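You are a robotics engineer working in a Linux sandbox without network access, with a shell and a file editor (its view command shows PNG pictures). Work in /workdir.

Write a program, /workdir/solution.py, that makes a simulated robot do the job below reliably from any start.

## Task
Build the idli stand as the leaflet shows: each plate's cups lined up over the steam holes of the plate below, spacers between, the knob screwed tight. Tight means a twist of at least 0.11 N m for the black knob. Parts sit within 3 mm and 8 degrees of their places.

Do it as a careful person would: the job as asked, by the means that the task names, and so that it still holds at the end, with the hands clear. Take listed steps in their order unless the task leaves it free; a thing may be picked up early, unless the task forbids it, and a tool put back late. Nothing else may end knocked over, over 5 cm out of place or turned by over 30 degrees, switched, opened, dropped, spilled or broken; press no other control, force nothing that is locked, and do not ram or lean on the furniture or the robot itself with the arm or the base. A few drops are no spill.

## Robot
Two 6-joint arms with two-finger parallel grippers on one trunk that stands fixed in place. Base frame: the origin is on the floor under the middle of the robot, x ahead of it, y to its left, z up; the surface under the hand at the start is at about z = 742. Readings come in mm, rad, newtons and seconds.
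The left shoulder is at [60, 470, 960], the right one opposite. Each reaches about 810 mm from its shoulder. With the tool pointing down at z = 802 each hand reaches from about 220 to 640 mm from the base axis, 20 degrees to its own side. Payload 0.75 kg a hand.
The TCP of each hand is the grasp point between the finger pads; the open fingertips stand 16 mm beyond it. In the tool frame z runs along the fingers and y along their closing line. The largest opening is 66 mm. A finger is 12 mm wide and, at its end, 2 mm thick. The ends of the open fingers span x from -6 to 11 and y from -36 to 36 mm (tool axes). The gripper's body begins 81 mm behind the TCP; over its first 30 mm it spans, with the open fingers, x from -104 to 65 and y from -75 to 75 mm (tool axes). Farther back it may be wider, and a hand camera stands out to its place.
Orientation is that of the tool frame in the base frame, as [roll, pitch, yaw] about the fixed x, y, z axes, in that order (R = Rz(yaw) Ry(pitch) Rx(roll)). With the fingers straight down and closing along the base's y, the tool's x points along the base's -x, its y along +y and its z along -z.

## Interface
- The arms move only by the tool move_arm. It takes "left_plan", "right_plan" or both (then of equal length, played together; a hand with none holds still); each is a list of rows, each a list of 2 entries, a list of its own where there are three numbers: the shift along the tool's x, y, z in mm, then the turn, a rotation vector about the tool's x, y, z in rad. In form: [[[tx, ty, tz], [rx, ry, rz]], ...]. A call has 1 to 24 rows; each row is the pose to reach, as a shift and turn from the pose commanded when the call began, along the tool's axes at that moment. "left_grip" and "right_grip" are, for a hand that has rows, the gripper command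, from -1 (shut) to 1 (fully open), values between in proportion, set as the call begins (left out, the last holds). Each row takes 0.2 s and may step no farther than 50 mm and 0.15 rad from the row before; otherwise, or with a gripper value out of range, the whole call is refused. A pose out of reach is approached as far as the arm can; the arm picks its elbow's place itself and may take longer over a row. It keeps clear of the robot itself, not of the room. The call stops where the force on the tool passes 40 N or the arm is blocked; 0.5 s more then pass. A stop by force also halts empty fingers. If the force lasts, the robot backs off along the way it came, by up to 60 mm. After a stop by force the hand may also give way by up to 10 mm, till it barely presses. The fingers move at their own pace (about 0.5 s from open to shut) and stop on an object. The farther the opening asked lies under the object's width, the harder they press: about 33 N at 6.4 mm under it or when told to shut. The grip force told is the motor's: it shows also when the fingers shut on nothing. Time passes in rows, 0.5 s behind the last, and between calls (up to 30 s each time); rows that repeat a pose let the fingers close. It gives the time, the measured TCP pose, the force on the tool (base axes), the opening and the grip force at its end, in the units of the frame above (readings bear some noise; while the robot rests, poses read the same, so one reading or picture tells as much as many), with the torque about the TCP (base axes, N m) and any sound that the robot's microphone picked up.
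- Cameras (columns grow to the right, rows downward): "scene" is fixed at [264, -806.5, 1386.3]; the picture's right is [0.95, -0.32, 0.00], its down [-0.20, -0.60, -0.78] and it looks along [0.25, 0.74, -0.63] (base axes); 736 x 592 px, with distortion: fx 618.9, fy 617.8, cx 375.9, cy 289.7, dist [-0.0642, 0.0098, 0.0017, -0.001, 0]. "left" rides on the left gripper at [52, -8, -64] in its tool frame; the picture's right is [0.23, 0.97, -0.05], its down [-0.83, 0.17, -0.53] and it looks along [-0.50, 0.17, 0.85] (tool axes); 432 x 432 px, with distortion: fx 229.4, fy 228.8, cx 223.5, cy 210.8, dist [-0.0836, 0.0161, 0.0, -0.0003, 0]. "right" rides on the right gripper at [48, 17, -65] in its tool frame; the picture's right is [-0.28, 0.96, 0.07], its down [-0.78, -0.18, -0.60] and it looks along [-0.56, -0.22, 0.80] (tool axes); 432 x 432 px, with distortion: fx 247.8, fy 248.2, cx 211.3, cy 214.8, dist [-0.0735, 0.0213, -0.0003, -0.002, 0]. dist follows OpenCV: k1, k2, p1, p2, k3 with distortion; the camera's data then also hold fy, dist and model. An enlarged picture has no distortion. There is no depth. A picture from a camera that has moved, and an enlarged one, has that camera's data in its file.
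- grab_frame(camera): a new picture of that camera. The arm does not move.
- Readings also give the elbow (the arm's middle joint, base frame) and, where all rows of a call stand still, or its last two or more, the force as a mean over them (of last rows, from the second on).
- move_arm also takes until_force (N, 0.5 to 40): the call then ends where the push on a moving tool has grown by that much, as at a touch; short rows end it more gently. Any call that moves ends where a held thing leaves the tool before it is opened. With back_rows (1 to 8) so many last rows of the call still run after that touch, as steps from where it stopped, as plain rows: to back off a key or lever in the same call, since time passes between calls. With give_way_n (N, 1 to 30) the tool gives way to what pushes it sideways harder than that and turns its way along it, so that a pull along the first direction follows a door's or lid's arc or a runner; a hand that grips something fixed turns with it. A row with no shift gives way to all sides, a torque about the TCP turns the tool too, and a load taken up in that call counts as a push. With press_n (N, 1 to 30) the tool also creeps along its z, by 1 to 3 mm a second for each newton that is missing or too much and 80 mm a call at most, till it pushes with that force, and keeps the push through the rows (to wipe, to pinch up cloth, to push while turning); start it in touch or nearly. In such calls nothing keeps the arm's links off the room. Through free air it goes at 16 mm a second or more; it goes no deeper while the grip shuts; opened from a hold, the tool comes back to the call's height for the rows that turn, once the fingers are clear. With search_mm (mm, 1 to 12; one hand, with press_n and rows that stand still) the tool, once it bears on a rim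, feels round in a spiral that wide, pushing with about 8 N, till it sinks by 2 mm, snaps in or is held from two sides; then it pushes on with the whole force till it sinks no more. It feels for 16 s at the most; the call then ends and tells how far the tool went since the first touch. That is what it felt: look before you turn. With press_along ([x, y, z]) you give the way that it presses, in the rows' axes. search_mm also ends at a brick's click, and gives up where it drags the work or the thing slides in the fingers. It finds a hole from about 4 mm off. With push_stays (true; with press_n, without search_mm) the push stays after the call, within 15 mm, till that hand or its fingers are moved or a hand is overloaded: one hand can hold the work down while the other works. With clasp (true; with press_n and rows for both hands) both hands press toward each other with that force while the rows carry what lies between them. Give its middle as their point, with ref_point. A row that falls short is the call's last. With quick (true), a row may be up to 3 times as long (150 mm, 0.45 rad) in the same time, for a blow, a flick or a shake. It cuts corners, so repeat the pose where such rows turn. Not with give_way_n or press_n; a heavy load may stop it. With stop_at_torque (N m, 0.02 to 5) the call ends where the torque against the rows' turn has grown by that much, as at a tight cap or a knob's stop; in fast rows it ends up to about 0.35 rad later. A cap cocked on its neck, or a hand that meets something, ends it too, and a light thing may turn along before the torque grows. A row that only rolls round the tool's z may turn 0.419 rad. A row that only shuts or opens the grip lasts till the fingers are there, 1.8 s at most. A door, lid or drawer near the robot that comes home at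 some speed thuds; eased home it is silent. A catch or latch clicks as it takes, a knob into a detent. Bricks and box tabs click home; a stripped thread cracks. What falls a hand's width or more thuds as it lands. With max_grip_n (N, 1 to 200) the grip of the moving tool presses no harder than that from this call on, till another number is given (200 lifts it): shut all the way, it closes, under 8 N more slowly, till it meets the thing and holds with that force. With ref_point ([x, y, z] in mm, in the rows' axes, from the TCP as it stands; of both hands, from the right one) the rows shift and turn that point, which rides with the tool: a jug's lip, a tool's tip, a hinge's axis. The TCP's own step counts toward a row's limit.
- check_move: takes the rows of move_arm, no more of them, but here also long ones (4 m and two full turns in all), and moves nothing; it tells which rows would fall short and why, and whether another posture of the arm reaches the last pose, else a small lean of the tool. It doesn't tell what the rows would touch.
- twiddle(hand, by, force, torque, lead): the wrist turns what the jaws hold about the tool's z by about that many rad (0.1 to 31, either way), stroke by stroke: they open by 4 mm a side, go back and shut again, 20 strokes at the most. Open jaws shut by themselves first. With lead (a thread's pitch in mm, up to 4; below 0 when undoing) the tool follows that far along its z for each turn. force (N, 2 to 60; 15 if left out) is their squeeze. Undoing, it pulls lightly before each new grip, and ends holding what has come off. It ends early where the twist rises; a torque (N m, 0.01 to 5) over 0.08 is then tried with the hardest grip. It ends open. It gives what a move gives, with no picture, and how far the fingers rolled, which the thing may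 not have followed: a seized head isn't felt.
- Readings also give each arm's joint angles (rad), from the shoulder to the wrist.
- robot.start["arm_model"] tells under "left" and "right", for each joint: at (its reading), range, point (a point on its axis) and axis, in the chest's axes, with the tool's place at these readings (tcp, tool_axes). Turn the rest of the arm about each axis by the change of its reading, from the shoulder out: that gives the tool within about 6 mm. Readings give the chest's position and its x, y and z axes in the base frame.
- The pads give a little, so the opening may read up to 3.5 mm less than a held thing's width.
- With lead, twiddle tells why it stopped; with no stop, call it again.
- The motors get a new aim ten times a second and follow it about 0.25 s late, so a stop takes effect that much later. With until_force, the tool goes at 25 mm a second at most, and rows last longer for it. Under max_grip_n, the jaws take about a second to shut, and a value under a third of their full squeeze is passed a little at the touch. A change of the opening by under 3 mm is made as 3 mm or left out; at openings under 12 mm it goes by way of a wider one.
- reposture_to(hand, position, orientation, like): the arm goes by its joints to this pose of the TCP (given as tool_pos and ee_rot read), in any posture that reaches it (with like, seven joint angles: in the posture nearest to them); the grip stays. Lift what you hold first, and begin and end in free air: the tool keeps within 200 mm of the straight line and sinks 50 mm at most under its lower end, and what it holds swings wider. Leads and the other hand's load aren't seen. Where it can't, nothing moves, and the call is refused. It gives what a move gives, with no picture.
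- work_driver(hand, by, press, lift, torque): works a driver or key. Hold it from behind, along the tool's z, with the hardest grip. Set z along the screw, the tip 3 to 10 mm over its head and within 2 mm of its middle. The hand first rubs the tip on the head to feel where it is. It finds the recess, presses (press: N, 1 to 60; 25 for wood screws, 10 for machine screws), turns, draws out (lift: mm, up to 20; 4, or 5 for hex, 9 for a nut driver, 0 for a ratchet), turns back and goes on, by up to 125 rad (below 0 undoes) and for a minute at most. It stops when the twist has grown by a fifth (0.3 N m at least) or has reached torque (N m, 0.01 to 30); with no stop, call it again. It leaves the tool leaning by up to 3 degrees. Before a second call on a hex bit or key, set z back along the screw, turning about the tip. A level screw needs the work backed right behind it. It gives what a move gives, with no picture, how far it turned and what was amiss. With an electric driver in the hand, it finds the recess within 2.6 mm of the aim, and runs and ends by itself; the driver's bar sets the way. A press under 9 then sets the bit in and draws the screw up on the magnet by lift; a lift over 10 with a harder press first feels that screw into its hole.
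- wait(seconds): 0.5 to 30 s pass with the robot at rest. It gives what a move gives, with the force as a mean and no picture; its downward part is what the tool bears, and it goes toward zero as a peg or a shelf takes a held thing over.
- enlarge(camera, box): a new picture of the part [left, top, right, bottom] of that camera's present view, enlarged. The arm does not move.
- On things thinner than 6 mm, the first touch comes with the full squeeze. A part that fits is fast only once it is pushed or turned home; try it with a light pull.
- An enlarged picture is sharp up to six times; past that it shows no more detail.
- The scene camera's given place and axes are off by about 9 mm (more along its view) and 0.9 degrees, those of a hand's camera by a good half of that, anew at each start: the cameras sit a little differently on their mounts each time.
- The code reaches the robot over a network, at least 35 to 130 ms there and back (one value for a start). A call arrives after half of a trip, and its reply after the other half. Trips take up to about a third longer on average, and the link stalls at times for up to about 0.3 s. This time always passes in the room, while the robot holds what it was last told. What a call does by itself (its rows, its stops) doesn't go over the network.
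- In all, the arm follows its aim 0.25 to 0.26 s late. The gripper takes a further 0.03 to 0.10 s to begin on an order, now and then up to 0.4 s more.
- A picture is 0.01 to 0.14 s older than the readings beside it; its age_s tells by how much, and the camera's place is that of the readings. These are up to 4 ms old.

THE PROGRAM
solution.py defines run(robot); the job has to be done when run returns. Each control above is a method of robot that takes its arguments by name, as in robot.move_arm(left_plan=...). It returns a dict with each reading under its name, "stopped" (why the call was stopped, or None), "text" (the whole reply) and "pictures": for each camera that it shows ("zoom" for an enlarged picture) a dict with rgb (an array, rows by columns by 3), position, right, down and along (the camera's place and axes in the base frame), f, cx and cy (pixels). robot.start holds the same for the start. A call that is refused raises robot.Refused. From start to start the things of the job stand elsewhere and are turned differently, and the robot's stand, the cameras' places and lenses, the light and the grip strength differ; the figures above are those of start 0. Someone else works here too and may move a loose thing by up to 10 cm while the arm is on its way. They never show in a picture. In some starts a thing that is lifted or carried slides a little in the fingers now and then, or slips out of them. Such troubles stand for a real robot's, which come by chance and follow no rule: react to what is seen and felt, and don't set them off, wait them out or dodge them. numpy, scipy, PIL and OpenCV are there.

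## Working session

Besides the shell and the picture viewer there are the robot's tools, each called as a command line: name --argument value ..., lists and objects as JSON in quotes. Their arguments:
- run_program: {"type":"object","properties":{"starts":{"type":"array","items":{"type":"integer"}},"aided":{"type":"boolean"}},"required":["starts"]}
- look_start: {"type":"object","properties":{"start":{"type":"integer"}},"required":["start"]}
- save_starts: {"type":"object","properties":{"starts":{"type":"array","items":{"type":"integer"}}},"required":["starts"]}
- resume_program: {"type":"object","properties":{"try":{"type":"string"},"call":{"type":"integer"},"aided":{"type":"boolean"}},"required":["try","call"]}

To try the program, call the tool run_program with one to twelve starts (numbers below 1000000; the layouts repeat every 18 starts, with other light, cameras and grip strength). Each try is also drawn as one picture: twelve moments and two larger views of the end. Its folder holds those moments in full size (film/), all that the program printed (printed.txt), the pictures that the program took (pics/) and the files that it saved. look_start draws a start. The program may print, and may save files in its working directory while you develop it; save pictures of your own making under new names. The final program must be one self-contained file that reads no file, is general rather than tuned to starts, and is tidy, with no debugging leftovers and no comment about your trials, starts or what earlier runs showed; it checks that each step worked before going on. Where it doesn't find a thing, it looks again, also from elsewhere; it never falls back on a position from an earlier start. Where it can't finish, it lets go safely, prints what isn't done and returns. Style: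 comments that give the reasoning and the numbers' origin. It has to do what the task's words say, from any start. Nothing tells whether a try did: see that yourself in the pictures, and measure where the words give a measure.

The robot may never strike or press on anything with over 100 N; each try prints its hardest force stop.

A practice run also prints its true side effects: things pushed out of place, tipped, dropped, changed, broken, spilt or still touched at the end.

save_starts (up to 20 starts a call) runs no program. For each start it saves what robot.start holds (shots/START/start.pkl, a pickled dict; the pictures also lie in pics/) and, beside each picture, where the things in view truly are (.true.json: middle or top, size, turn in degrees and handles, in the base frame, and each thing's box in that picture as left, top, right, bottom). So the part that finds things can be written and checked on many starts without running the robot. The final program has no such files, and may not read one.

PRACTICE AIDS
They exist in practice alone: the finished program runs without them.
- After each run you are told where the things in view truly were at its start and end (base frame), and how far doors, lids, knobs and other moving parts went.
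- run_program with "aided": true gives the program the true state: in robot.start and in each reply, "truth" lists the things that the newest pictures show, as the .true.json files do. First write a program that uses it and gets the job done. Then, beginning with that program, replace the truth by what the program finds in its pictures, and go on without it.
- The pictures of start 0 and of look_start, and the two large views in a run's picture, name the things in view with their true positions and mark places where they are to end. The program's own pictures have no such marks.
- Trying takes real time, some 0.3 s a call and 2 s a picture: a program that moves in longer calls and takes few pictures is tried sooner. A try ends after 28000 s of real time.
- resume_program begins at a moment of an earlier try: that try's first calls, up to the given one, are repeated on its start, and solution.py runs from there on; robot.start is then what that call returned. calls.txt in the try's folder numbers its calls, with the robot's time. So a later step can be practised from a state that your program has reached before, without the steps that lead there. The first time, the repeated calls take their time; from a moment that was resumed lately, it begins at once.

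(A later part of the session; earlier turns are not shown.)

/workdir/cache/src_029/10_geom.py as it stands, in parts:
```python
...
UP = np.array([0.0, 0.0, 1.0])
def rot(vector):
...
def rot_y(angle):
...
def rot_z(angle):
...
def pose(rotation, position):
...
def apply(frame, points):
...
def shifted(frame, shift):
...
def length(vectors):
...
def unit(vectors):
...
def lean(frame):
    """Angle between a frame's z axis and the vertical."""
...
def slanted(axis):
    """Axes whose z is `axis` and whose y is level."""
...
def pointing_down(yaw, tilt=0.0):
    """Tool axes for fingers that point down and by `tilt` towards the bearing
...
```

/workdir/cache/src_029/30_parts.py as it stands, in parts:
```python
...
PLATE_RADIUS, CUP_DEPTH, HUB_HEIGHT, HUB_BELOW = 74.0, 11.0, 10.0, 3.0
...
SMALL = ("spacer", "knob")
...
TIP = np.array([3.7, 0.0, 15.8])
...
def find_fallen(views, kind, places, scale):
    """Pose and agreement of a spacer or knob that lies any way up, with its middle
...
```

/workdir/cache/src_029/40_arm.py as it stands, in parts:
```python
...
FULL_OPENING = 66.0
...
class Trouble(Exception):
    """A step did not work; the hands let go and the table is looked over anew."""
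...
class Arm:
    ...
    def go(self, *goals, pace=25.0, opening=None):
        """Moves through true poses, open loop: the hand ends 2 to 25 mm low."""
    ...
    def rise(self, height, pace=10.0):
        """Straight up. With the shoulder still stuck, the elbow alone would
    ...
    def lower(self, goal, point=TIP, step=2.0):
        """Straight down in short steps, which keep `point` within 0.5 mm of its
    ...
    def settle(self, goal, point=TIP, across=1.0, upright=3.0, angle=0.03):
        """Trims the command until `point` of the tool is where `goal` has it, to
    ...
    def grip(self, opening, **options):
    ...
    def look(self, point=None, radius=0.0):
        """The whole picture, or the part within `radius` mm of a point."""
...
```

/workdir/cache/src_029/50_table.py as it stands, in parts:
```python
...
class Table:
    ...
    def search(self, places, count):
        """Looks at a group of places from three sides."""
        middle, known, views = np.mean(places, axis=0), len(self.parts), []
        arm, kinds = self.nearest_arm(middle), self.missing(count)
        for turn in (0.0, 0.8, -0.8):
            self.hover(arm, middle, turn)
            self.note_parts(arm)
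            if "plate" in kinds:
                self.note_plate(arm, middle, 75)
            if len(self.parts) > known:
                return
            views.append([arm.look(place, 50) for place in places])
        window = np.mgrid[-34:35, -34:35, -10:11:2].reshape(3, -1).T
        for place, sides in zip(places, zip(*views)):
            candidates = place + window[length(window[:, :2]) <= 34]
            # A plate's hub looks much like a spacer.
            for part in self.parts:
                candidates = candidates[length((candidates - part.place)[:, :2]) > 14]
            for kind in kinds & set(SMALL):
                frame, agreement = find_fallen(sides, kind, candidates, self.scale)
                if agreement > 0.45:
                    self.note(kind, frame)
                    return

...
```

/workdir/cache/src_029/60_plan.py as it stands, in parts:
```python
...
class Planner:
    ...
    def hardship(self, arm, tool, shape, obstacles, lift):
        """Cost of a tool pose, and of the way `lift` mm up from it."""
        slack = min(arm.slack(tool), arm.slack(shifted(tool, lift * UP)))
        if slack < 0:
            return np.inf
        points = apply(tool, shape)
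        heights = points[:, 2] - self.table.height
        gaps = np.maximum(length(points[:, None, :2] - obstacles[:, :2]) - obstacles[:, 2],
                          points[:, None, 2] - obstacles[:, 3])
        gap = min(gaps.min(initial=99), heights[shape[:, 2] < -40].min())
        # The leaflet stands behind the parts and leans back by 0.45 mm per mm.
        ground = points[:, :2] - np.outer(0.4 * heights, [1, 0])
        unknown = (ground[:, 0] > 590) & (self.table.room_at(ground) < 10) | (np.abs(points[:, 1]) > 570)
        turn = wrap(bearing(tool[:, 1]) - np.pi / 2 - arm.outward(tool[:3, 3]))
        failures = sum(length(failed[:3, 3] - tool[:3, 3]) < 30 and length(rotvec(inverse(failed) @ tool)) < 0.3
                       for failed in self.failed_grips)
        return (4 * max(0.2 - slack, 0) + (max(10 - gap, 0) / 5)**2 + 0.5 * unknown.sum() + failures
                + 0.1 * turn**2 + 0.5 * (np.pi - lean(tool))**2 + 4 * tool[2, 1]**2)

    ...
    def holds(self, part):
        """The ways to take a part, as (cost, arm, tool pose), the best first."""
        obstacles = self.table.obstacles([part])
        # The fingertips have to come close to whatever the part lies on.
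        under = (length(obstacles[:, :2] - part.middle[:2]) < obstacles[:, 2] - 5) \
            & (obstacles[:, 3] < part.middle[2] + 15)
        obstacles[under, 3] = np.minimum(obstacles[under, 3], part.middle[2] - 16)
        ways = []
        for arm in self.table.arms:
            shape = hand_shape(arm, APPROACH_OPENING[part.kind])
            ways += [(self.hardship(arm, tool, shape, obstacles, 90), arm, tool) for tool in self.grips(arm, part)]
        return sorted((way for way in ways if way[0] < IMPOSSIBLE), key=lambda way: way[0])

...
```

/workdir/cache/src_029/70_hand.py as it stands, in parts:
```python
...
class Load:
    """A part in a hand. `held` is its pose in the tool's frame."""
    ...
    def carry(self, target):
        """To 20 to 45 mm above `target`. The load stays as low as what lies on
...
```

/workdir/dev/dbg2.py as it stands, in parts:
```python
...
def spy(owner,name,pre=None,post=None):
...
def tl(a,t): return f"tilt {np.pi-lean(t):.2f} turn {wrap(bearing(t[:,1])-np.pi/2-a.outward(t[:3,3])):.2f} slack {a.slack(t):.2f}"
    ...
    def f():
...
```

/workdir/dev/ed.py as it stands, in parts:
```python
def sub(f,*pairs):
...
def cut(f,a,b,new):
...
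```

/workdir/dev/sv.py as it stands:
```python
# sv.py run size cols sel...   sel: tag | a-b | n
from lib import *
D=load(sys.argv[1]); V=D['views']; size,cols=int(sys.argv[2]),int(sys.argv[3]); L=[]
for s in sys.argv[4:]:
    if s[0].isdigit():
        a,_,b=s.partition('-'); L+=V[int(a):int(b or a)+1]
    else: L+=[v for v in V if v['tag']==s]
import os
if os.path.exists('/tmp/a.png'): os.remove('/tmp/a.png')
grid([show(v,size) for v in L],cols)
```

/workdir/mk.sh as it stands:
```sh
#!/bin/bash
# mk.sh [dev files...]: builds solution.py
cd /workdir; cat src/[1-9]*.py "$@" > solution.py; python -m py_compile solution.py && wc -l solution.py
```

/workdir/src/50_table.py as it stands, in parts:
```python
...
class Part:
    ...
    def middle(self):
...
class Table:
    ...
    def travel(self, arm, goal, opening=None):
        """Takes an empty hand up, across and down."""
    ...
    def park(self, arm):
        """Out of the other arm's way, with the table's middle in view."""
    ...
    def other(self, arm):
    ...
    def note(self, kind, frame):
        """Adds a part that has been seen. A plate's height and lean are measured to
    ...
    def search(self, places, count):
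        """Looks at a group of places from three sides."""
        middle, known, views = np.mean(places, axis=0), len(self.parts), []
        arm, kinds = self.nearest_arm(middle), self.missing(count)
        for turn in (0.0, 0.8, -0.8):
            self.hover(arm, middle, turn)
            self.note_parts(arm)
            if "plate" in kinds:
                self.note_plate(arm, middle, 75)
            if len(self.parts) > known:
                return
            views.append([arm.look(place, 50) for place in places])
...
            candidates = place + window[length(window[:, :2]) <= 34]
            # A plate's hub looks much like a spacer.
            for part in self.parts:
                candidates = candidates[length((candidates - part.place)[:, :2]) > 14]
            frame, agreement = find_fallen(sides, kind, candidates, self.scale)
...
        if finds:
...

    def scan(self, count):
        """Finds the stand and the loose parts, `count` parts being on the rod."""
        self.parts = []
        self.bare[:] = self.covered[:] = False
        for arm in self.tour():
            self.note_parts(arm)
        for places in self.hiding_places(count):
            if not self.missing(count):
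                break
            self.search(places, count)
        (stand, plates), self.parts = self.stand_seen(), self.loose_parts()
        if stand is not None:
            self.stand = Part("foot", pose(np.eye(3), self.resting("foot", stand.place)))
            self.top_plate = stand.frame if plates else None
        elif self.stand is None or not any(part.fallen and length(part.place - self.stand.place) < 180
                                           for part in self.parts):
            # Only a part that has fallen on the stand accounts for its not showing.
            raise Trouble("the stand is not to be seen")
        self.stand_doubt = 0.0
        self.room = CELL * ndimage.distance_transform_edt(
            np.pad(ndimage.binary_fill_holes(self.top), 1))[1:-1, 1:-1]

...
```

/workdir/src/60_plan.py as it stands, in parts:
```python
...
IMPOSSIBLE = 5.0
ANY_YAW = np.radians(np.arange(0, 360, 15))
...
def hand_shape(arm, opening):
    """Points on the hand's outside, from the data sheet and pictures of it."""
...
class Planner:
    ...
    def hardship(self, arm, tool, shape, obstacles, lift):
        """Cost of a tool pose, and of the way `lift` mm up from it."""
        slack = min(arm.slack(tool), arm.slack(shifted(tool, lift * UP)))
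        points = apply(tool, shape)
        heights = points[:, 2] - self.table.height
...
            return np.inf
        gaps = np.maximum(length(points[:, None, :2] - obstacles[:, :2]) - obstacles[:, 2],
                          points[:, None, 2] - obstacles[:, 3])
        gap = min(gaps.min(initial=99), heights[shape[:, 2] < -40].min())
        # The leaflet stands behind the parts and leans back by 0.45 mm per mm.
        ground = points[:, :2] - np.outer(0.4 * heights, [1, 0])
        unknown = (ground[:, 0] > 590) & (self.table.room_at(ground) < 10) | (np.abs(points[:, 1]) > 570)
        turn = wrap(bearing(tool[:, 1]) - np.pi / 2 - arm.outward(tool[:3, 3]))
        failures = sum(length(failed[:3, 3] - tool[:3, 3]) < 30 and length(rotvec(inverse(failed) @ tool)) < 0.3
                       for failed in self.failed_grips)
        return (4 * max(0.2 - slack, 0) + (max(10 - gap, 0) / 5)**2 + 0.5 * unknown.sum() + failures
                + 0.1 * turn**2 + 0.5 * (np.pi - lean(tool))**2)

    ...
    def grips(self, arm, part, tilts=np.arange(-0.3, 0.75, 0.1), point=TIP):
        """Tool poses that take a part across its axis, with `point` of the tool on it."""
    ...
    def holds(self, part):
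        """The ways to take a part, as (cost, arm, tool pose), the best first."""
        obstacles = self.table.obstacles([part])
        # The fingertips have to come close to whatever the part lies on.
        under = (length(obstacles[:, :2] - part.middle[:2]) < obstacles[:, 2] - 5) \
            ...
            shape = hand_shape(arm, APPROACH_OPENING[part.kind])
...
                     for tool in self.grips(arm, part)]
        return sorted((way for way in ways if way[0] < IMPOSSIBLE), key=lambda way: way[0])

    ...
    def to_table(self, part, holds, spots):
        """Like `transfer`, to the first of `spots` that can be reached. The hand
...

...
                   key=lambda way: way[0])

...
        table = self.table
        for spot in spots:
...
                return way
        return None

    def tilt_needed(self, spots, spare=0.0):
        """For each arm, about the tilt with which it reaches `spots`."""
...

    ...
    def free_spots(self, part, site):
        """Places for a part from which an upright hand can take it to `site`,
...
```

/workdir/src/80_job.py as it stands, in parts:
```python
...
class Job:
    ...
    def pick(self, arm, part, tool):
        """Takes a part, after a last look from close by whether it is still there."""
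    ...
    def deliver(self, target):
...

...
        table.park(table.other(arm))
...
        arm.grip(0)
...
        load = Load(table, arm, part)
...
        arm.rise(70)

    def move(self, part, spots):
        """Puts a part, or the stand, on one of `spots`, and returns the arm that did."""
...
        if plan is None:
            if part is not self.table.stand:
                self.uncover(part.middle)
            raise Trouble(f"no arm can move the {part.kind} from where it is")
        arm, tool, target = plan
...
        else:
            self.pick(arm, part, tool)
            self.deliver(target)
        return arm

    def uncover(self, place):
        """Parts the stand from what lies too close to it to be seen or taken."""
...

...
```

```bash
cd /workdir/dev; python - <<'E'
from ed import *
cut('50_table.py','''        window = np.mgrid''','''    def scan(''','''        window, finds = np.mgrid[-34:35, -34:35, -10:11:2].reshape(3, -1).T, []
        for (place, sides), kind in itertools.product(zip(places, zip(*views)), kinds & set(SMALL)):
            candidates = place + window[length(window[:, :2]) <= 34]
            # A plate's hub looks much like a spacer.
            for part in self.parts:
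                candidates = candidates[length((candidates - part.place)[:, :2]) > 14]
            frame, agreement = find_fallen(sides, kind, candidates, self.scale)
            # Highlights in a cup agree with a spacer's outline by up to 0.43, with the knob's by 0.28.
            if agreement > (0.48 if kind == "spacer" else 0.35):
                finds.append((agreement, kind, frame))
        if finds:
            self.note(*max(finds, key=lambda find: find[0])[1:])

''')
sub('60_plan.py',' + 4 * tool[2, 1]**2)',')',
'''        if slack < 0:
            return np.inf
        points = apply(tool, shape)
        heights = points[:, 2] - self.table.height
''','''        points = apply(tool, shape)
        heights = points[:, 2] - self.table.height
        if slack < 0 or heights.min() < -2:
            return np.inf
''',
'''            ways += [(self.hardship(arm, tool, shape, obstacles, 90), arm, tool) for tool in self.grips(arm, part)]
''','''            # The hand comes straight down, so the fingers had better be level.
            ways += [(self.hardship(arm, tool, shape, obstacles, 90) + 4 * tool[2, 1]**2, arm, tool)
                     for tool in self.grips(arm, part)]
''',
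'''    def tilt_needed(''','''    def grip_on_rim(self, arm, part, frame, side):
        """The best (cost, tool pose) that has the finger on one `side` of the wide
        open hand under the rim of an overturned plate at `frame`. That rim is 6 mm
        off the table; at a tilt of 1.05 rad the gripper's body clears it by 12."""
        table, up = self.table, -frame[:3, 2]
        shape, obstacles = hand_shape(arm, FULL_OPENING), table.obstacles([part])
        axes = pointing_down(0, 1.05) @ rot_z(-side * np.pi / 2)
        tool = pose(axes, [8 - PLATE_RADIUS * table.scale, 0, 1.5 - HUB_HEIGHT * table.scale]
                    - axes @ (TIP + [0, side * FULL_OPENING / 2, 0]))
        tools = [pose(slanted(up) @ rot_z(yaw), frame[:3, 3]) @ tool for yaw in ANY_YAW]
        return min(((self.hardship(arm, tool, shape, obstacles, 150), tool) for tool in tools),
                   key=lambda way: way[0])

    def turning_over(self, part, spots):
        """(arm, tool pose at an overturned plate, tool pose that lays it right side up)."""
        table = self.table
        for spot in spots:
            flat, ways = pose(rot_y(np.pi), np.r_[spot, table.height + HUB_HEIGHT + 4]), []
            for arm, side in itertools.product(table.arms, (-1, 1)):
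                costs, tools = zip(self.grip_on_rim(arm, part, part.frame, side),
                                   self.grip_on_rim(arm, part, flat, -side))
                ways.append((sum(costs), arm, *tools))
            cost, *way = min(ways, key=lambda way: way[0])
            if cost < IMPOSSIBLE:
                return way
        return None

    def tilt_needed(''')
cut('80_job.py','    def move(','    def uncover(','''    def turn_over(self, arm, part, tool, goal):
        """Slips a finger under a plate's rim and swings the plate over, like a page."""
        table, ahead = self.table, part.frame[:3, :3] @ unit(tool[:3, 2] @ part.frame[:3, :3] * [1, 1, 0])
        table.park(table.other(arm))
        table.travel(arm, shifted(tool, 45 * UP - 18 * ahead), FULL_OPENING)
        arm.settle(shifted(tool, 15 * UP - 18 * ahead), across=2, upright=5, angle=0.02)
        for back in range(18, -1, -3):
            arm.lower(shifted(tool, -back * ahead))
            arm.settle(shifted(tool, -back * ahead), across=1.5)
        arm.grip(0)
        arm.rise(60, pace=5)
        # The pinch lines the plate up with the fingers.
        load = Load(table, arm, part)
        load.held = pose(rot([np.pi / 2, 0, 0]), TIP + (PLATE_RADIUS - 6) * UP)
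        load.carry(goal @ load.held)
        arm.lower(goal, step=4)
        arm.grip(FULL_OPENING)
        arm.go(arm.tool @ pose(np.eye(3), -40 * UP), pace=8)
        arm.rise(70)

    def move(self, part, spots):
        """Puts a part, or the stand, on one of `spots`, and returns the arm that did."""
        planner, overturned = self.planner, part.kind == "plate" and lean(part.frame) > np.pi / 2
        plan = planner.turning_over(part, spots) if overturned else planner.to_table(part, planner.holds(part), spots)
        if plan is None:
            if part is not self.table.stand:
                self.uncover(part.middle)
            raise Trouble(f"no arm can move the {part.kind} from where it is")
        arm, tool, target = plan
        if overturned:
            self.turn_over(arm, part, tool, target)
        else:
            self.pick(arm, part, tool)
            self.deliver(target)
        return arm

''')
E
cat >> dbg2.py <<'E'
spy(Planner,'turning_over',None,lambda r,*a:'to_table '+('None' if r is None else f"{r[0].hand} {r[1][:3,3].round()} {tl(r[0],r[1])} -> {r[2][:3,3].round()} {tl(r[0],r[2])}"))
E
cat > only_one.py <<'E'

def _one(J):
    T=J.table; T.scan(J.count); p=max((p for p in T.parts if p.fallen),key=lambda p:p.middle[2])
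    for name in ('grip','rise','go'):
        def w(f):
            def g(a,*x,**k):
                r=f(a,*x,**k)
                if a.tool[2,3]<T.height+200: T.other(a).look(a.tool[:3,3],110,tag='side')
                return r
            return g
        setattr(Arm,name,w(getattr(Arm,name)))
    J.move(p,J.planner.free_spots(p,T.stand.place[:2]))
Job.build=_one
ATTEMPTS=1
E
python rs.py 030_start7 369 dev/only_one.py; tail -1 ../runs/030_start7/calls.txt
```

```text
2169 solution.py
{'count': 0, 'place': array([330.48,  10.98, 739.25]), 'yaw': np.float64(0.0), 'lost': None}
598 559.0 s reposture_to
```

```bash
cd /workdir/dev; python rs.py 030_start7 598 dev/only_one.py
```

```text
2169 solution.py
{'count': 0, 'place': array([330.48,  10.98, 739.25]), 'yaw': np.float64(0.0), 'lost': None}
```

resume_program --try "030_start7" --call 598 --aided true

```text
start 7: the program ran to its end; ended at 629 s after 74 calls; force stops 0; side effects: none; picture: runs/036_start7/film.png
truly, at the start (base frame, mm): idli stand foot middle [519.0, -69.0, 805.0], turned -81.0 degrees; idli plate middle [548.0, 111.0, 749.0], turned -120.0 degrees; steel spacer middle [335.0, -6.0, 747.0], turned -98.0 degrees; idli plate middle [517.0, -274.0, 749.0], turned -41.0 degrees; steel spacer middle [398.0, -66.0, 747.0], turned -51.0 degrees; idli plate middle [389.0, 193.0, 749.0], turned -9.0 degrees; steel spacer middle [331.0, -126.0, 747.0], turned -139.0 degrees; idli plate middle [414.0, -442.0, 749.0], turned -95.0 degrees; black knob middle [362.0, -206.0, 752.0], turned -132.0 degrees; leaflet middle [795.0, -235.0, 866.0], turned -108.0 degrees
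truly, at the end (base frame, mm): idli stand foot middle [331.0, 13.0, 805.0], turned -61.0 degrees; idli plate middle [509.0, 41.0, 749.0], turned -164.0 degrees; steel spacer middle [337.0, -111.0, 747.0], turned -123.0 degrees; idli plate middle [518.0, -274.0, 749.0], turned -40.0 degrees; steel spacer middle [254.0, -310.0, 747.0], turned -177.0 degrees; idli plate middle [389.0, 193.0, 749.0], turned -9.0 degrees; steel spacer middle [395.0, -270.0, 747.0], turned 14.0 degrees; idli plate middle [414.0, -442.0, 749.0], turned -95.0 degrees; black knob middle [367.0, -470.0, 763.0], turned -15.0 degrees
```

```bash
cd /workdir/dev; R=$(ls ../runs | tail -1); ./pr.sh $R 330 30; python sv.py $R 260 4 side
```

```text
u[394,-272] 612s v50 scan -> foot[331 11 739] plate[507 38 750]! pppss
612s v50 move = plate[507 38 750]! 612s v50 turning_over -> to_table left [509 99 778] tilt 1.05 turn -2.55 -> [385 340 782] tilt 1.05 turn 2.74

619s v50 Trouble: the left arm did not finish a move (out of reach).
Not done: still to go on the rod: plate, spacer, plate, spacer, plate, spacer, plate, knob; the knob is not tight.Traceback (most recent call last):
  File "/workdir/dev/sv.py", line 10, in <module>
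    grid([show(v,size) for v in L],cols)
    ~~~~^^^^^^^^^^^^^^^^^^^^^^^^^^^^^^^^
  File "/workdir/dev/plot.py", line 19, in grid
    cv2.imwrite(out,np.vstack([np.hstack(ims[i:i+c]) for i in range(0,len(ims),c)]))
                    ~~~~~~~~~^^^^^^^^^^^^^^^^^^^^^^^^^^^^^^^^^^^^^^^^^^^^^^^^^^^^^^
    return _nx.concatenate(arrs, 0, dtype=dtype, casting=casting)
           ~~~~~~~~~~~~~~~^^^^^^^^^^^^^^^^^^^^^^^^^^^^^^^^^^^^^^^
ValueError: need at least one array to concatenate
```

View /tmp/a.png

```text
The path /tmp/a.png does not exist. Please provide a valid path.
```

```bash
cd /workdir; ls; ls src dev cache; wc -l src/*; cat mk.sh; ls -d tries/* 2>/dev/null | tail -5
```

```text
__pycache__
cache
dev
mk.sh
pics
runs
shots
solution.py
src
start0
cache:
resume.pkl
src_025
src_027
src_029

dev:
base0.py
cal.pkl
cal0.py
cal1.py
cal2.py
cal3.py
cal4.py
dbg.py
dbg2.py
e1.py
e10.py
e11.py
e12.py
e2.py
e3.py
e4.py
e5.py
e6.py
e7.py
e8.py
e9.py
ed.py
fing.pkl
fing.py
fing2.py
g10.py
g2.py
g3.py
g4.py
g5.py
g6.py
g7.py
g8.py
g9.py
geo.py
id1.py
lib.py
mont.py
only_one.py
only_tidy.py
pl.sh
plot.py
pr.sh
res.py
resume.py
rs.py
sv.py
t1.py
t2.py
t3.py
t4.py
t5.py
tr.sh
v0.py
views.pkl

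src:
10_geom.py
20_view.py
30_parts.py
40_arm.py
50_table.py
60_plan.py
70_hand.py
80_job.py
   137 src/10_geom.py
   186 src/20_view.py
   237 src/30_parts.py
   329 src/40_arm.py
   332 src/50_table.py
   228 src/60_plan.py
    95 src/70_hand.py
   459 src/80_job.py
  2003 total
#!/bin/bash
# mk.sh [dev files...]: builds solution.py
cd /workdir; cat src/[1-9]*.py "$@" > solution.py; python -m py_compile solution.py && wc -l solution.py
```

```bash
cd /workdir; cat src/10_geom.py src/20_view.py src/30_parts.py
```

```text
import itertools
from collections import Counter

import cv2
import numpy as np
from scipy import ndimage
from scipy.optimize import least_squares
from scipy.spatial.transform import Rotation

# ---------------------------------------------------------------- geometry
# Poses are 4 x 4 matrices in the base frame; lengths are mm, angles rad.

UP = np.array([0.0, 0.0, 1.0])


def rot(vector):
    return Rotation.from_rotvec(np.asarray(vector, float)).as_matrix()


def rotvec(matrix):
    return Rotation.from_matrix(matrix[:3, :3]).as_rotvec()


def rot_y(angle):
    c, s = np.cos(angle), np.sin(angle)
    return np.array([[c, 0, s], [0, 1, 0], [-s, 0, c]])


def rot_z(angle):
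    c, s = np.cos(angle), np.sin(angle)
    return np.array([[c, -s, 0], [s, c, 0], [0, 0, 1]])


def pose(rotation, position):
    result = np.eye(4)
    result[:3, :3], result[:3, 3] = rotation, position
    return result


def inverse(frame):
    return pose(frame[:3, :3].T, -frame[:3, :3].T @ frame[:3, 3])


def apply(frame, points):
    return np.asarray(points, float) @ frame[:3, :3].T + frame[:3, 3]


def shifted(frame, shift):
    return pose(frame[:3, :3], frame[:3, 3] + shift)


def nudged(frame, step):
    """The frame moved by step = (shift, rotation vector) in its own axes."""
    return frame @ pose(rot(step[3:]), step[:3])


def length(vectors):
    return np.linalg.norm(vectors, axis=-1)


def unit(vectors):
    return vectors / np.maximum(length(vectors), 1e-9)[..., None]


def wrap(angle, period=2 * np.pi):
    return (angle + period / 2) % period - period / 2


def bearing(vector):
    return np.arctan2(vector[1], vector[0])


def lean(frame):
    """Angle between a frame's z axis and the vertical."""
    return np.arccos(np.clip(frame[2, 2], -1, 1))


def slanted(axis):
    """Axes whose z is `axis` and whose y is level."""
    return rot_z(bearing(axis)) @ rot_y(np.arccos(np.clip(axis[2], -1, 1)))


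def directions(spacing, most):
    """Unit vectors about `spacing` rad apart, up to `most` rad from the vertical."""
    return [rot_z(yaw) @ rot_y(tilt) @ UP for tilt in np.linspace(0, most, round(most / spacing) + 1)
            for yaw in np.linspace(0, 2 * np.pi, int(2 * np.pi * np.sin(tilt) / spacing) + 1, endpoint=False)]


def pointing_down(yaw, tilt=0.0):
    """Tool axes for fingers that point down and by `tilt` towards the bearing
    `yaw`. The closing line stays level; the camera looks towards `yaw`."""
    return rot_z(yaw) @ rot_y(np.pi - tilt)


class Chain:
    """One arm's kinematics: waist, shoulder, elbow and a spherical wrist.
    Lengths and joint ranges come from the robot's arm model."""

    def __init__(self, start, hand):
        model = start["arm_model"][hand]
        shoulder, elbow, wrist = np.array(model["point"])[[1, 3, 5]]
        self.shoulder = shoulder + start["chest position"]
        self.upper = length(elbow - shoulder)
        self.fore = length(wrist - elbow)
        self.hand = length(model["tcp"] - wrist)
        # The upper arm is cranked: it leans more than its joint angle says.
        self.crank = np.arccos((elbow - shoulder)[2] / self.upper) - model["at"][1]
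        self.ranges = np.array(model["range"])[[0, 1, 3, 4, 5, 6]]

    def forward(self, q):
        waist = rot_z(q[0])
        fore = waist @ rot_y(q[1] + q[2])
        tool = fore @ rot_z(q[3]) @ rot_y(q[4]) @ rot_z(q[5])
        elbow = self.shoulder + self.upper * (waist @ rot_y(q[1] + self.crank))[:, 2]
        return pose(tool, elbow + self.fore * fore[:, 2] + self.hand * tool[:, 2])

    def joints(self, tool, least_bend=0.0):
        """Elbow-up joint angles. Out of reach, the wrist stays short of its
        place, with the elbow bent by `least_bend`."""
        wrist = tool[:3, 3] - self.hand * tool[:3, 2] - self.shoulder
        cosine = (wrist @ wrist - self.upper**2 - self.fore**2) / (2 * self.upper * self.fore)
        bend = max(np.arccos(np.clip(cosine, -1, 1)), least_bend)
        upper = np.arctan2(length(wrist[:2]), wrist[2]) - np.arctan2(
            self.fore * np.sin(bend), self.upper + self.fore * np.cos(bend))
        waist = bearing(wrist)
        rest = (rot_z(waist) @ rot_y(upper + bend)).T @ tool[:3, :3]
        return np.array([waist, upper - self.crank, bend + self.crank,
                         np.arctan2(rest[1, 2], rest[0, 2]),
                         np.arccos(np.clip(rest[2, 2], -1, 1)),
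                         np.arctan2(rest[2, 1], -rest[2, 0])])

    def slack(self, q):
        """How far (rad) the joints are from their ends and from the singular
        postures, a straight elbow and a straight wrist."""
        ends = min((q - self.ranges[:, 0]).min(), (self.ranges[:, 1] - q).min())
        return min(ends - 0.1, q[2] - self.crank - 0.35, q[4] * np.cos(q[3]) - 0.15)


# ------------------------------------------------------------------ vision

def ring(radius, height, count=48, centre=(0, 0), span=(0, 2 * np.pi)):
    """Outline of a level circle or arc. An outline is an array of short
    strokes: rows of (a point, a second point a little along the edge)."""
    angle = np.linspace(*span, count, endpoint=False)[:, None] + [0, 1e-3]
    radius = radius(angle) if callable(radius) else radius
    return np.stack([centre[0] + radius * np.cos(angle), centre[1] + radius * np.sin(angle),
                     np.full(angle.shape, float(height))], axis=-1)


def line(first, last, count=16):
    share = np.linspace(0.08, 0.92, count)[:, None] + [0, 1e-3]
    return np.array(first, float) + share[..., None] * np.subtract(last, first)


def flanks(radius, low, high, towards, count=16):
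    """The two silhouette lines of an upright cylinder seen from a bearing."""
    side = radius * np.array([-np.sin(towards), np.cos(towards), 0])
    return np.vstack([line(sign * side + low * UP, sign * side + high * UP, count)
                      for sign in (-1, 1)])


class View:
    """An enlarged (hence undistorted) picture and the camera's true pose."""

    def __init__(self, picture, camera, blur=0.9):
        self.picture, self.camera, self.eye, self.blur = picture, camera, camera[:3, 3], blur
        self.focal = picture["f"]
        self.centre = np.array([picture["cx"], picture["cy"]])
        self.size = np.array(picture["rgb"].shape[1::-1])
        # Logarithms make contrasts independent of exposure and colour cast;
        # the 12 grey levels added keep the grain in black areas small.
        self.log = np.log(cv2.GaussianBlur(picture["rgb"].astype(np.float32), (0, 0), blur) + 12)
        self.light = self.log.mean(axis=2)
        self.redness = cv2.GaussianBlur(self.log[..., 0] - self.log[..., 1], (0, 0), 0.8)
        self._tensor = None

    def blurred(self, blur):
        """Wider edges, for a search in wider steps. Soft shading, which would
        then pass for edges too, is taken out."""
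        view = View(self.picture, self.camera, blur)
        for image in (view.light, view.redness):
            image -= cv2.GaussianBlur(image, (0, 0), 2 * blur)
        return view

    def pixels(self, points):
        local = apply(inverse(self.camera), points)
        return self.centre + self.focal * local[..., :2] / np.maximum(local[..., 2:], 1.0)

    def rays(self, pixels):
        """Directions in the camera's own axes."""
        flat = (np.asarray(pixels, float) - self.centre) / self.focal
        return np.concatenate([flat, np.ones_like(flat[..., :1])], axis=-1)

    def on_plane(self, pixels, point, normal):
        """Where the pixels' sight lines meet a plane."""
        rays = self.rays(pixels) @ self.camera[:3, :3].T
        return self.eye + rays * ((point - self.eye) @ normal) / np.minimum(rays @ normal, -1e-3)[..., None]

    def per_mm(self, point):
        return self.focal / max(apply(inverse(self.camera), point)[2], 1.0)

    def shows(self, pixels, border=3):
        return ((pixels > border) & (pixels < self.size - 1 - border)).all(axis=-1)

    @staticmethod
    def sample(image, pixels):
        return ndimage.map_coordinates(image, [pixels[..., 1], pixels[..., 0]], order=1,
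                                       mode="nearest")

    def edge_tensor(self):
        """Edge energy and its direction as (cos, sin) of the doubled angle.
        Steel mirrors its surroundings, so an edge's sign is of no use, and
        some edges show in colour only."""
        if self._tensor is None:
            parts = np.zeros((3,) + self.light.shape, np.float32)
            for image in (self.light, 1.5 * self.redness):
                down, right = np.gradient(image)
                parts += [right**2 + down**2, right**2 - down**2, 2 * right * down]
            self._tensor = parts, 6 * np.median(parts[0]) + 1e-5
        return self._tensor

    def strokes(self, outline):
        """Pixels and unit normals of an outline given in the base frame."""
        ends = self.pixels(outline)
        along = unit(ends[..., 1, :] - ends[..., 0, :])
        return ends[..., 0, :], along[..., ::-1] * [-1, 1]

    def agreement(self, outline, shift=0.0):
        """How well an outline, shifted in the picture, lies on edges of its own
        direction: 1 if all of it does, about 0 by chance. Takes many at once."""
        (energy, cos2, sin2), grain = self.edge_tensor()
        pixels, normal = self.strokes(outline)
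        spots = np.rint(pixels + shift).astype(int)
        x, y = np.moveaxis(np.clip(spots, 0, self.size - 1), -1, 0)
        nx, ny = np.moveaxis(normal, -1, 0)
        match = (cos2[y, x] * (nx**2 - ny**2) + sin2[y, x] * 2 * nx * ny) / (energy[y, x] + grain)
        return (match * self.shows(spots)).mean(axis=-1)

    def best_shift(self, outline, reach):
        steps = np.arange(-reach, reach + 0.1, max(1.7 * self.blur, reach / 40))
        shifts = np.stack(np.meshgrid(steps, steps), axis=-1).reshape(-1, 2)
        shifts = shifts[length(shifts) <= reach + 1.1]
        return shifts[self.agreement(outline, shifts[:, None]).argmax()]

    def nearest_edges(self, outline, reach):
        """For each stroke the edge pixel across it, its normal and a weight."""
        (energy, cos2, sin2), grain = self.edge_tensor()
        pixels, normal = self.strokes(outline)
        steps = np.linspace(-reach, reach, 25)
        spots = pixels[:, None] + steps[:, None] * normal[:, None]
        nx, ny = normal.T[:, :, None]
        across = np.maximum(self.sample(cos2, spots) * (nx**2 - ny**2)
                            + self.sample(sin2, spots) * 2 * nx * ny, 0)
        across = ndimage.gaussian_filter1d(across, 0.6 / (steps[1] - steps[0]), axis=1)
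        peak = np.zeros(across.shape, bool)
        peak[:, 1:-1] = (across[:, 1:-1] > across[:, :-2]) & (across[:, 1:-1] >= across[:, 2:])
        best = (peak * np.sqrt(across) * np.exp(-(steps / reach)**2)).argmax(axis=1)
        rows = np.arange(len(best))
        strength = across[rows, best] * peak[rows, best] * self.shows(pixels)
        return spots[rows, best], normal, strength / (strength + grain)

    def fit(self, outline, guess, spread, reach, axes=np.eye(3)):
        return fit_outlines({self: outline}, guess, spread, reach, axes)

    def spots(self, width):
        """Middles of compact spots of about `width` pixels that stand out in red:
        holes show black, the table's green or a highlight on the plate below."""
        window = np.ones((int(2.6 * width) | 1,) * 2, np.uint8)
        dark, bright = (cv2.morphologyEx(self.log[..., 0], way, window)
                        for way in (cv2.MORPH_BLACKHAT, cv2.MORPH_TOPHAT))
        spots = []
        # Several thresholds, so that a hole still parts from a shadow near it.
        for depth, level in ((dark, 0.5), (dark, 0.33), (dark, 0.2), (bright, 0.25)):
            count, labels, stats, middles = cv2.connectedComponentsWithStats(
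                (depth > level).astype(np.uint8))
            for index in range(1, count):
                x, y, w, h, area = stats[index]
                if not 0.08 * width**2 < area < 5 * width**2 or area < 4:
                    continue
                if any(length(middles[index] - spot) < 0.7 * width for spot in spots):
                    continue
                rows, columns = np.nonzero(labels[y:y + h, x:x + w] == index)
                variances = np.linalg.eigvalsh(np.cov(columns, rows)) + 1 / 12
                # A full ellipse has the area 4 pi times its two deviations.
                if area > 0.85 * 4 * np.pi * np.sqrt(variances.prod()) \
                        and variances[1] < 16 * variances[0]:
                    weight = np.minimum(depth[rows + y, columns + x] - level, 0.15)
                    spots.append(np.array([x, y]) + weight @ np.c_[columns, rows] / weight.sum())
        return np.array(spots).reshape(-1, 2)



def fit_outlines(outlines, guess, spread, reach, axes=np.eye(3)):
    """Moves the frame `guess`, in which the outlines {view: outline} are given,
    until they lie on their pictures' edges. `spread` is the doubt about its shifts
    along and turns about `axes` (0 holds one fixed), `reach` how many mm to search
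    in the first picture. Returns the new frame and its agreement."""
    frame = pose(axes, guess[:3, 3])
    inner = inverse(frame) @ guess
    basis = np.diag(spread)[:, np.greater(spread, 0)]

    def moved(x):
        return nudged(frame, basis @ x) @ inner

    def drawn(view, x):
        return view.pixels(apply(moved(x), outlines[view][:, 0]))

    def misfit(x, edges, window):
        terms = [x]
        for view, (edge, normal, weight) in edges.items():
            gap = ((drawn(view, x) - edge) * normal).sum(axis=1)
            terms.append(weight * gap / np.sqrt(1 + (2.5 * gap / window)**2))
        return np.concatenate(terms)

    x, first = np.zeros(basis.shape[1]), next(iter(outlines))
    if reach:
        start = apply(guess, outlines[first])
        goal = drawn(first, x) + first.best_shift(start, reach * first.per_mm(start[:, 0].mean(axis=0)))
        x = least_squares(lambda x: np.r_[(drawn(first, x) - goal).mean(axis=0), 0.3 * x], x).x
    for window in (5, 3, 2):
        edges = {view: view.nearest_edges(apply(moved(x), outline), window) for view, outline in outlines.items()}
        x = least_squares(misfit, x, max_nfev=12, args=(edges, window)).x
    return moved(x), np.mean([view.agreement(apply(moved(x), outline)) for view, outline in outlines.items()])

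# ------------------------------------------------------------------- parts
# Proportions measured in enlarged pictures, for a plate 148 mm across. A set
# is some percent larger or smaller as a whole; the survey measures by how much.

PLATE_RADIUS, CUP_DEPTH, HUB_HEIGHT, HUB_BELOW = 74.0, 11.0, 10.0, 3.0
SPACER_RADIUS, SPACER_HEIGHT = 9.0, 16.0
KNOB_RADIUS, KNOB_HEIGHT, NECK_RADIUS, HEAD_BOTTOM, HEAD_TOP = 15.15, 27.0, 10.0, 10.0, 23.8
LOBE = np.pi / 4
FOOT_RADIUS, COLLAR_TOP, ROD_RADIUS, ROD_TOP, THREAD_LENGTH = 54.0, 22.0, 3.0, 137.0, 15.2
TIER = HUB_BELOW + HUB_HEIGHT + SPACER_HEIGHT
RADIUS = {"plate": PLATE_RADIUS, "foot": FOOT_RADIUS, "knob": 16.0, "spacer": SPACER_RADIUS}
MIDDLE = {"plate": 0.0, "foot": 0.0, "knob": (HEAD_BOTTOM + HEAD_TOP) / 2, "spacer": SPACER_HEIGHT / 2}
SMALL = ("spacer", "knob")
# Points on each part's outside, from rings of (radius, height). The foot may hold plates.
HULL = {kind: np.vstack([ring(radius, height, 8 + int(radius / 4))[:, 0] for radius, height in profile])
        for kind, profile in (("plate", ((8, HUB_HEIGHT), (25, -9), (42, -CUP_DEPTH), (58, -7), (74, 0), (74, 4))),
                              ("foot", ((10, 0), (32, 0), (FOOT_RADIUS, 0), (PLATE_RADIUS, 20))),
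                              ("knob", ((NECK_RADIUS, 0), (15.5, HEAD_BOTTOM), (15.5, HEAD_TOP), (12.4, KNOB_HEIGHT))),
                              ("spacer", ((SPACER_RADIUS, 0), (SPACER_RADIUS, SPACER_HEIGHT))))}
# The knob slips this far over the rod before its thread takes.
KNOB_LEAD_IN = 10.5

# The leaflet's order. Each plate is turned by 60 degrees against the one below,
# which puts its three cups over that one's three groups of steam holes.
ORDER = ("plate", "spacer", "plate", "spacer", "plate", "spacer", "plate", "knob")
THIRD = 2 * np.pi / 3

# A plate's frame lies on top of its sheet, x towards a group of steam holes.
# Nine steam holes, and last the mouth of the hub's bore.
HOLES = np.array([rot_z(np.radians(group + angle)) @ [radius, 0, 0] for group in (0, 120, 240)
                  for radius, angle in ((40, 0), (56, 9), (56, -9))] + [HUB_HEIGHT * UP])

# The middle of a fingertip's end edge, in the tool's frame, fingers shut.
TIP = np.array([3.7, 0.0, 15.8])


def fingertip_outline(side):
    """The end edge of a finger and the two edges that run back from it."""
    near, far = np.array([4.7, 0, 0]), np.array([-4.7, 0, 0])
    outer = near + [0, 1.4 * side, 0]
    return np.vstack([line(near, far), line(outer, outer + [4.4, 8 * side, -20]),
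                      line(far, far + [-4.2, 1.2 * side, -12])])


def holes_and_cups(count):
    return np.vstack([ring(2.5, 0, 10, hole) for hole in HOLES[:9]]
                     + [ring(26.8, 0, count, -1.04 * hole) for hole in HOLES[:9:3]])


def match_holes(view, spots, guess, scale, tolerance):
    """Fits the hole pattern to dark spots, from a guess that is good to
    `tolerance` mm. Returns the plate's pose and the number of holes matched."""
    per_mm, model = view.per_mm(guess[:3, 3]), HOLES * scale
    for allowed in (tolerance * per_mm, max(per_mm, 1.5), max(0.3 * per_mm, 0.8)):
        gaps = length(view.pixels(apply(guess, model))[:, None] - spots)
        hit = gaps.min(axis=1, initial=np.inf) < allowed
        if hit.sum() < 5:
            return guess, 0
        seen = spots[gaps.argmin(axis=1)[hit]]
        step = least_squares(
            lambda x: np.r_[(view.pixels(apply(nudged(guess, x), model[hit])) - seen).ravel(),
                            x[:3] / 100, x[3:]],
            np.zeros(6), loss="soft_l1", f_scale=0.3, x_scale=[1, 1, 1, .02, .02, .02]).x
        guess = nudged(guess, step)
    return guess, hit.sum()


def propose_plate(view, spots, near, normal, scale, within):
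    """The pose with a given normal that puts most holes on spots, and about how
    many. Any two spots, taken for any two holes, fix its middle, its yaw and (by
    its size) its distance. Points of the plane are complex numbers here."""
    plane = pose(slanted(normal), near)
    seen = apply(inverse(plane), view.on_plane(spots, near, normal)) @ [1, 1j, 0]
    seen, model = seen[abs(seen) < within + PLATE_RADIUS][:25], scale * HOLES[:9] @ [1, 1j, 0]
    first, second, hole, other = np.indices((len(seen), len(seen), 3, 6)).reshape(4, -1)
    turns = (seen[second] - seen[first]) / (model[other + 3] - model[hole])
    middles = seen[first] - turns * model[hole]
    fitting = (abs(abs(turns) - 1) < 0.3) & (abs(middles) < within + 15)
    if not fitting.any():
        return plane, 0.0
    turns, middles = turns[fitting], middles[fitting]
    gaps = abs((middles[:, None] + turns[:, None] * model)[..., None] - seen).min(axis=2)
    hits = np.exp(-(gaps / 4)**2).sum(axis=1)
    turn, middle = turns[hits.argmax()], middles[hits.argmax()]
    place = view.eye + (apply(plane, [middle.real, middle.imag, 0]) - view.eye) / abs(turn)
    return pose(plane[:3, :3] @ rot_z(np.angle(turn)), place), hits.max()


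def side_up(view, frame, scale):
    """A plate's holes look the same from both sides, but its hub and rim do not."""
    sides = [frame, frame @ pose(rot([np.pi, 0, 0]), np.zeros(3))]
    rim = ring(PLATE_RADIUS, 4.0, 40)
    hubs = [[rim, ring(3.8, height, 20), ring(7.6, height, 20)] for height in (HUB_HEIGHT, -HUB_BELOW)]
    return sides[np.argmax([view.agreement(apply(side, scale * np.vstack(hub))) for side, hub in zip(sides, hubs)])]


def find_plate(view, near, scale, within, most_lean=0.0, known=()):
    """The pose of a plate other than the `known` ones whose middle shows within
    `within` mm of `near`, or None."""
    spots = view.spots(4.8 * view.per_mm(near))
    for frame in known:
        gaps = length(spots[:, None] - view.pixels(apply(frame, HOLES * scale)))
        spots = spots[gaps.min(axis=1) > 4 * view.per_mm(near)]
    proposals = [propose_plate(view, spots, near, normal, scale, within)
                 for normal in directions(0.2, most_lean) if normal @ unit(view.eye - near) > 0.35]
    for guess, hits in sorted(proposals, key=lambda proposal: -proposal[1])[:4]:
        if hits > 3.5:
            frame, agreement = best_fit(view, "plate", [guess], scale, [3, 3, 5, 0.1, 0.1, 0.05], 1)
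            # The holes' middles are more exact than the edges, unless they are half lit.
            exact, count = match_holes(view, spots, frame if agreement > 0.5 else guess, scale,
                                       2 if agreement > 0.5 else 6)
            if count >= 7 or agreement > 0.5:
                return exact if count >= 7 else frame
    return None


def lobes(angle):
    return KNOB_RADIUS + 0.72 * np.cos(8 * angle)


def chamfer(angle):
    return 0.82 * lobes(angle)


def unhidden(outline, eye, heights, radii, thinning=1):
    """The strokes that a round body with this profile does not hide. Those that
    have the body behind them as well are thinned out."""
    sights = outline[:, :1] + np.arange(-30, 31)[:, None] * unit(eye - outline[:, :1])
    inside = length(sights[..., :2]) < np.interp(sights[..., 2], heights, radii, 0, 0) - 0.2
    spared = inside[:, :30].any(axis=1) & (np.arange(len(outline)) % thinning > 0)
    return outline[~inside[:, 31:].any(axis=1) & ~spared]


def outline_of(kind, frame, view, scale):
    """The edges of a part that show in a view, in the part's frame. For all but
    plates and the rod's top this lies in the middle of the underside."""
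    eye = apply(inverse(frame), view.eye) / scale
    towards, sideways = bearing(eye), 1 - unit(eye)[2]**2
    if kind == "plate":
        edges = [holes_and_cups(20), ring(PLATE_RADIUS, 4.0, 72),
                 ring(3.8, HUB_HEIGHT if eye[2] > 0 else -HUB_BELOW, 24)]
    elif kind == "spacer":
        edges = [ring(SPACER_RADIUS, SPACER_HEIGHT, 40), ring(SPACER_RADIUS, 0, 32),
                 ring(4.8, SPACER_HEIGHT * (eye[2] > 0), int(20 * abs(unit(eye)[2]))),
                 flanks(SPACER_RADIUS, 0, SPACER_HEIGHT, towards, int(14 * sideways))]
        edges = [unhidden(np.vstack(edges), eye, [0, SPACER_HEIGHT], [SPACER_RADIUS] * 2)]
    elif kind == "knob":
        edges = [ring(chamfer, KNOB_HEIGHT, 64), ring(lobes, HEAD_TOP, 112), ring(lobes, HEAD_BOTTOM, 112),
                 ring(NECK_RADIUS, 0, 72), ring(3.5, 0, 36 * (eye[2] < -0.5 * length(eye))),
                 flanks(KNOB_RADIUS, HEAD_BOTTOM, HEAD_TOP, towards, int(20 * sideways)),
                 flanks(NECK_RADIUS, 0, 6.8, towards, int(12 * sideways))]
        # Black on black, the inner edges are faint.
        edges = [unhidden(np.vstack(edges), eye, [0, 6.8, HEAD_BOTTOM, HEAD_TOP, KNOB_HEIGHT],
                          [NECK_RADIUS, NECK_RADIUS, lobes(LOBE / 2), lobes(LOBE / 2), chamfer(LOBE / 4)], 3)]
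    elif kind == "rod":
        edges = [flanks(2.9, -THREAD_LENGTH, -1.2, towards), ring(2.0, 0, 16),
                 ring(2.9, -THREAD_LENGTH, 10, span=(towards - 1.3, towards + 1.3))]
    else:
        edges = [ring(FOOT_RADIUS, 3.0, 64), ring(9.0, COLLAR_TOP, 20),
                 flanks(ROD_RADIUS, COLLAR_TOP, ROD_TOP, towards)]
    return scale * np.vstack(edges)


def best_fit(view, kind, guesses, scale, spread, reach):
    return max((view.fit(outline_of(kind, guess, view, scale), guess, spread, reach) for guess in guesses),
               key=lambda fit: fit[1])


def lobe_guesses(frame):
    return [frame @ pose(rot_z(yaw), np.zeros(3)) for yaw in np.arange(4) * LOBE / 4]


def find_upright(view, kind, near, scale, within):
    """The pose of a part that stands within `within` mm of `near`, or None."""
    if kind == "plate":
        return find_plate(view, near, scale, within)
    guesses = [pose(np.eye(3), near)]
    if kind == "knob":
        guesses = lobe_guesses(guesses[0]) + lobe_guesses(pose(rot_y(np.pi), near + KNOB_HEIGHT * scale * UP))
    frame, agreement = best_fit(view, kind, guesses, scale, [30, 30, 0, 0, 0, 0.2 * (kind == "knob")], within)
    return frame if agreement > 0.55 and frame[2, 2] > 0 else None


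def find_fallen(views, kind, places, scale):
    """Pose and agreement of a spacer or knob that lies any way up, with its middle
    at one of `places`. Highlights may pass for it in one view, but not in all."""
    near, middle, guesses = places.mean(axis=0), MIDDLE[kind] * scale * UP, []
    coarse = [view.blurred(0.45 * view.per_mm(near)) for view in views]
    shifts = [np.unique(3 * np.rint((view.pixels(places) - view.pixels(near)) / 3), axis=0, return_inverse=True)
              for view in views]

    def best_of(frames):
        return max((fit_outlines({view: outline_of(kind, frame, view, scale) for view in views}, frame,
                                 [3, 3, 3, 0.2, 0.2, 0.2], 0) for frame in frames), key=lambda fit: fit[1])

    for axis in directions(0.26, np.pi if kind == "knob" else np.pi / 2):
        # A knob lies on two of its lobes.
        frame = pose(slanted(axis) @ rot_z(LOBE / 2), near - slanted(axis) @ middle)
        promise = sum(view.agreement(apply(frame, outline_of(kind, frame, view, scale)[::2]),
                                     distinct[:, None])[index.ravel()]
                      for view, (distinct, index) in zip(coarse, shifts))
        guesses.append((shifted(frame, places[promise.argmax()] - near), promise.max()))
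    frame, _ = best_of(frame for frame, _ in sorted(guesses, key=lambda guess: -guess[1])[:8])
    return best_of(lobe_guesses(frame) if kind == "knob" else [frame])


def find_covered(view, above, scale):
    """Pose and agreement of the plate one tier below the plate `above`, from
    those of its holes and cups that show from the side."""
    def showing(frame):
        pattern, eye = holes_and_cups(60), apply(inverse(frame), view.eye) / scale
        overhead = pattern[:, 0] + (eye - pattern[:, 0]) * TIER / eye[2]
        return scale * pattern[length(overhead[:, :2]) > PLATE_RADIUS + 2]

    coarse = view.blurred(0.6 * view.per_mm(above[:3, 3]))
    guesses = sorted((above @ pose(rot_z(yaw), -TIER * scale * UP) for yaw in np.arange(0, THIRD, 0.02)),
                     key=lambda guess: -coarse.agreement(apply(guess, showing(guess))))
    return max((view.fit(showing(guess), guess, [0.7, 0.7, 0.3, 0, 0, 0.03], 1) for guess in guesses[:8]),
               key=lambda fit: fit[1])


def spacer_evidence(view, hub, scale):
    """How much better a spacer on a hub's top fits the picture than the bare
    top does. The far sixth of each ring is left out: the rod hides it."""
    towards = bearing(view.eye - hub)
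    front, most = towards + np.array([-1.3, 1.3]), towards + np.array([-2.6, 2.6])
    spacer = np.vstack([ring(SPACER_RADIUS, SPACER_HEIGHT, 40, span=most), ring(3.8, 15, 12, span=front),
                        flanks(SPACER_RADIUS, 0, SPACER_HEIGHT, towards, 10)])
    bare = np.vstack([ring(7, 0, 24, span=most), ring(3.8, 0, 24, span=(towards - 2, towards + 2))])
    frame, spread = pose(np.eye(3), hub), [2, 2, 0, 0, 0, 0]
    return view.fit(scale * spacer, frame, spread, 1.5)[1] - view.fit(scale * bare, frame, spread, 0.5)[1]


def knob_on_hub(view, hub, scale):
    """Pose and agreement of the knob, some mm above a hub's top."""
    return best_fit(view, "knob", lobe_guesses(pose(np.eye(3), hub + 2 * UP)), scale, [0.7, 0.7, 5, 0, 0, 0.2], 4)
```

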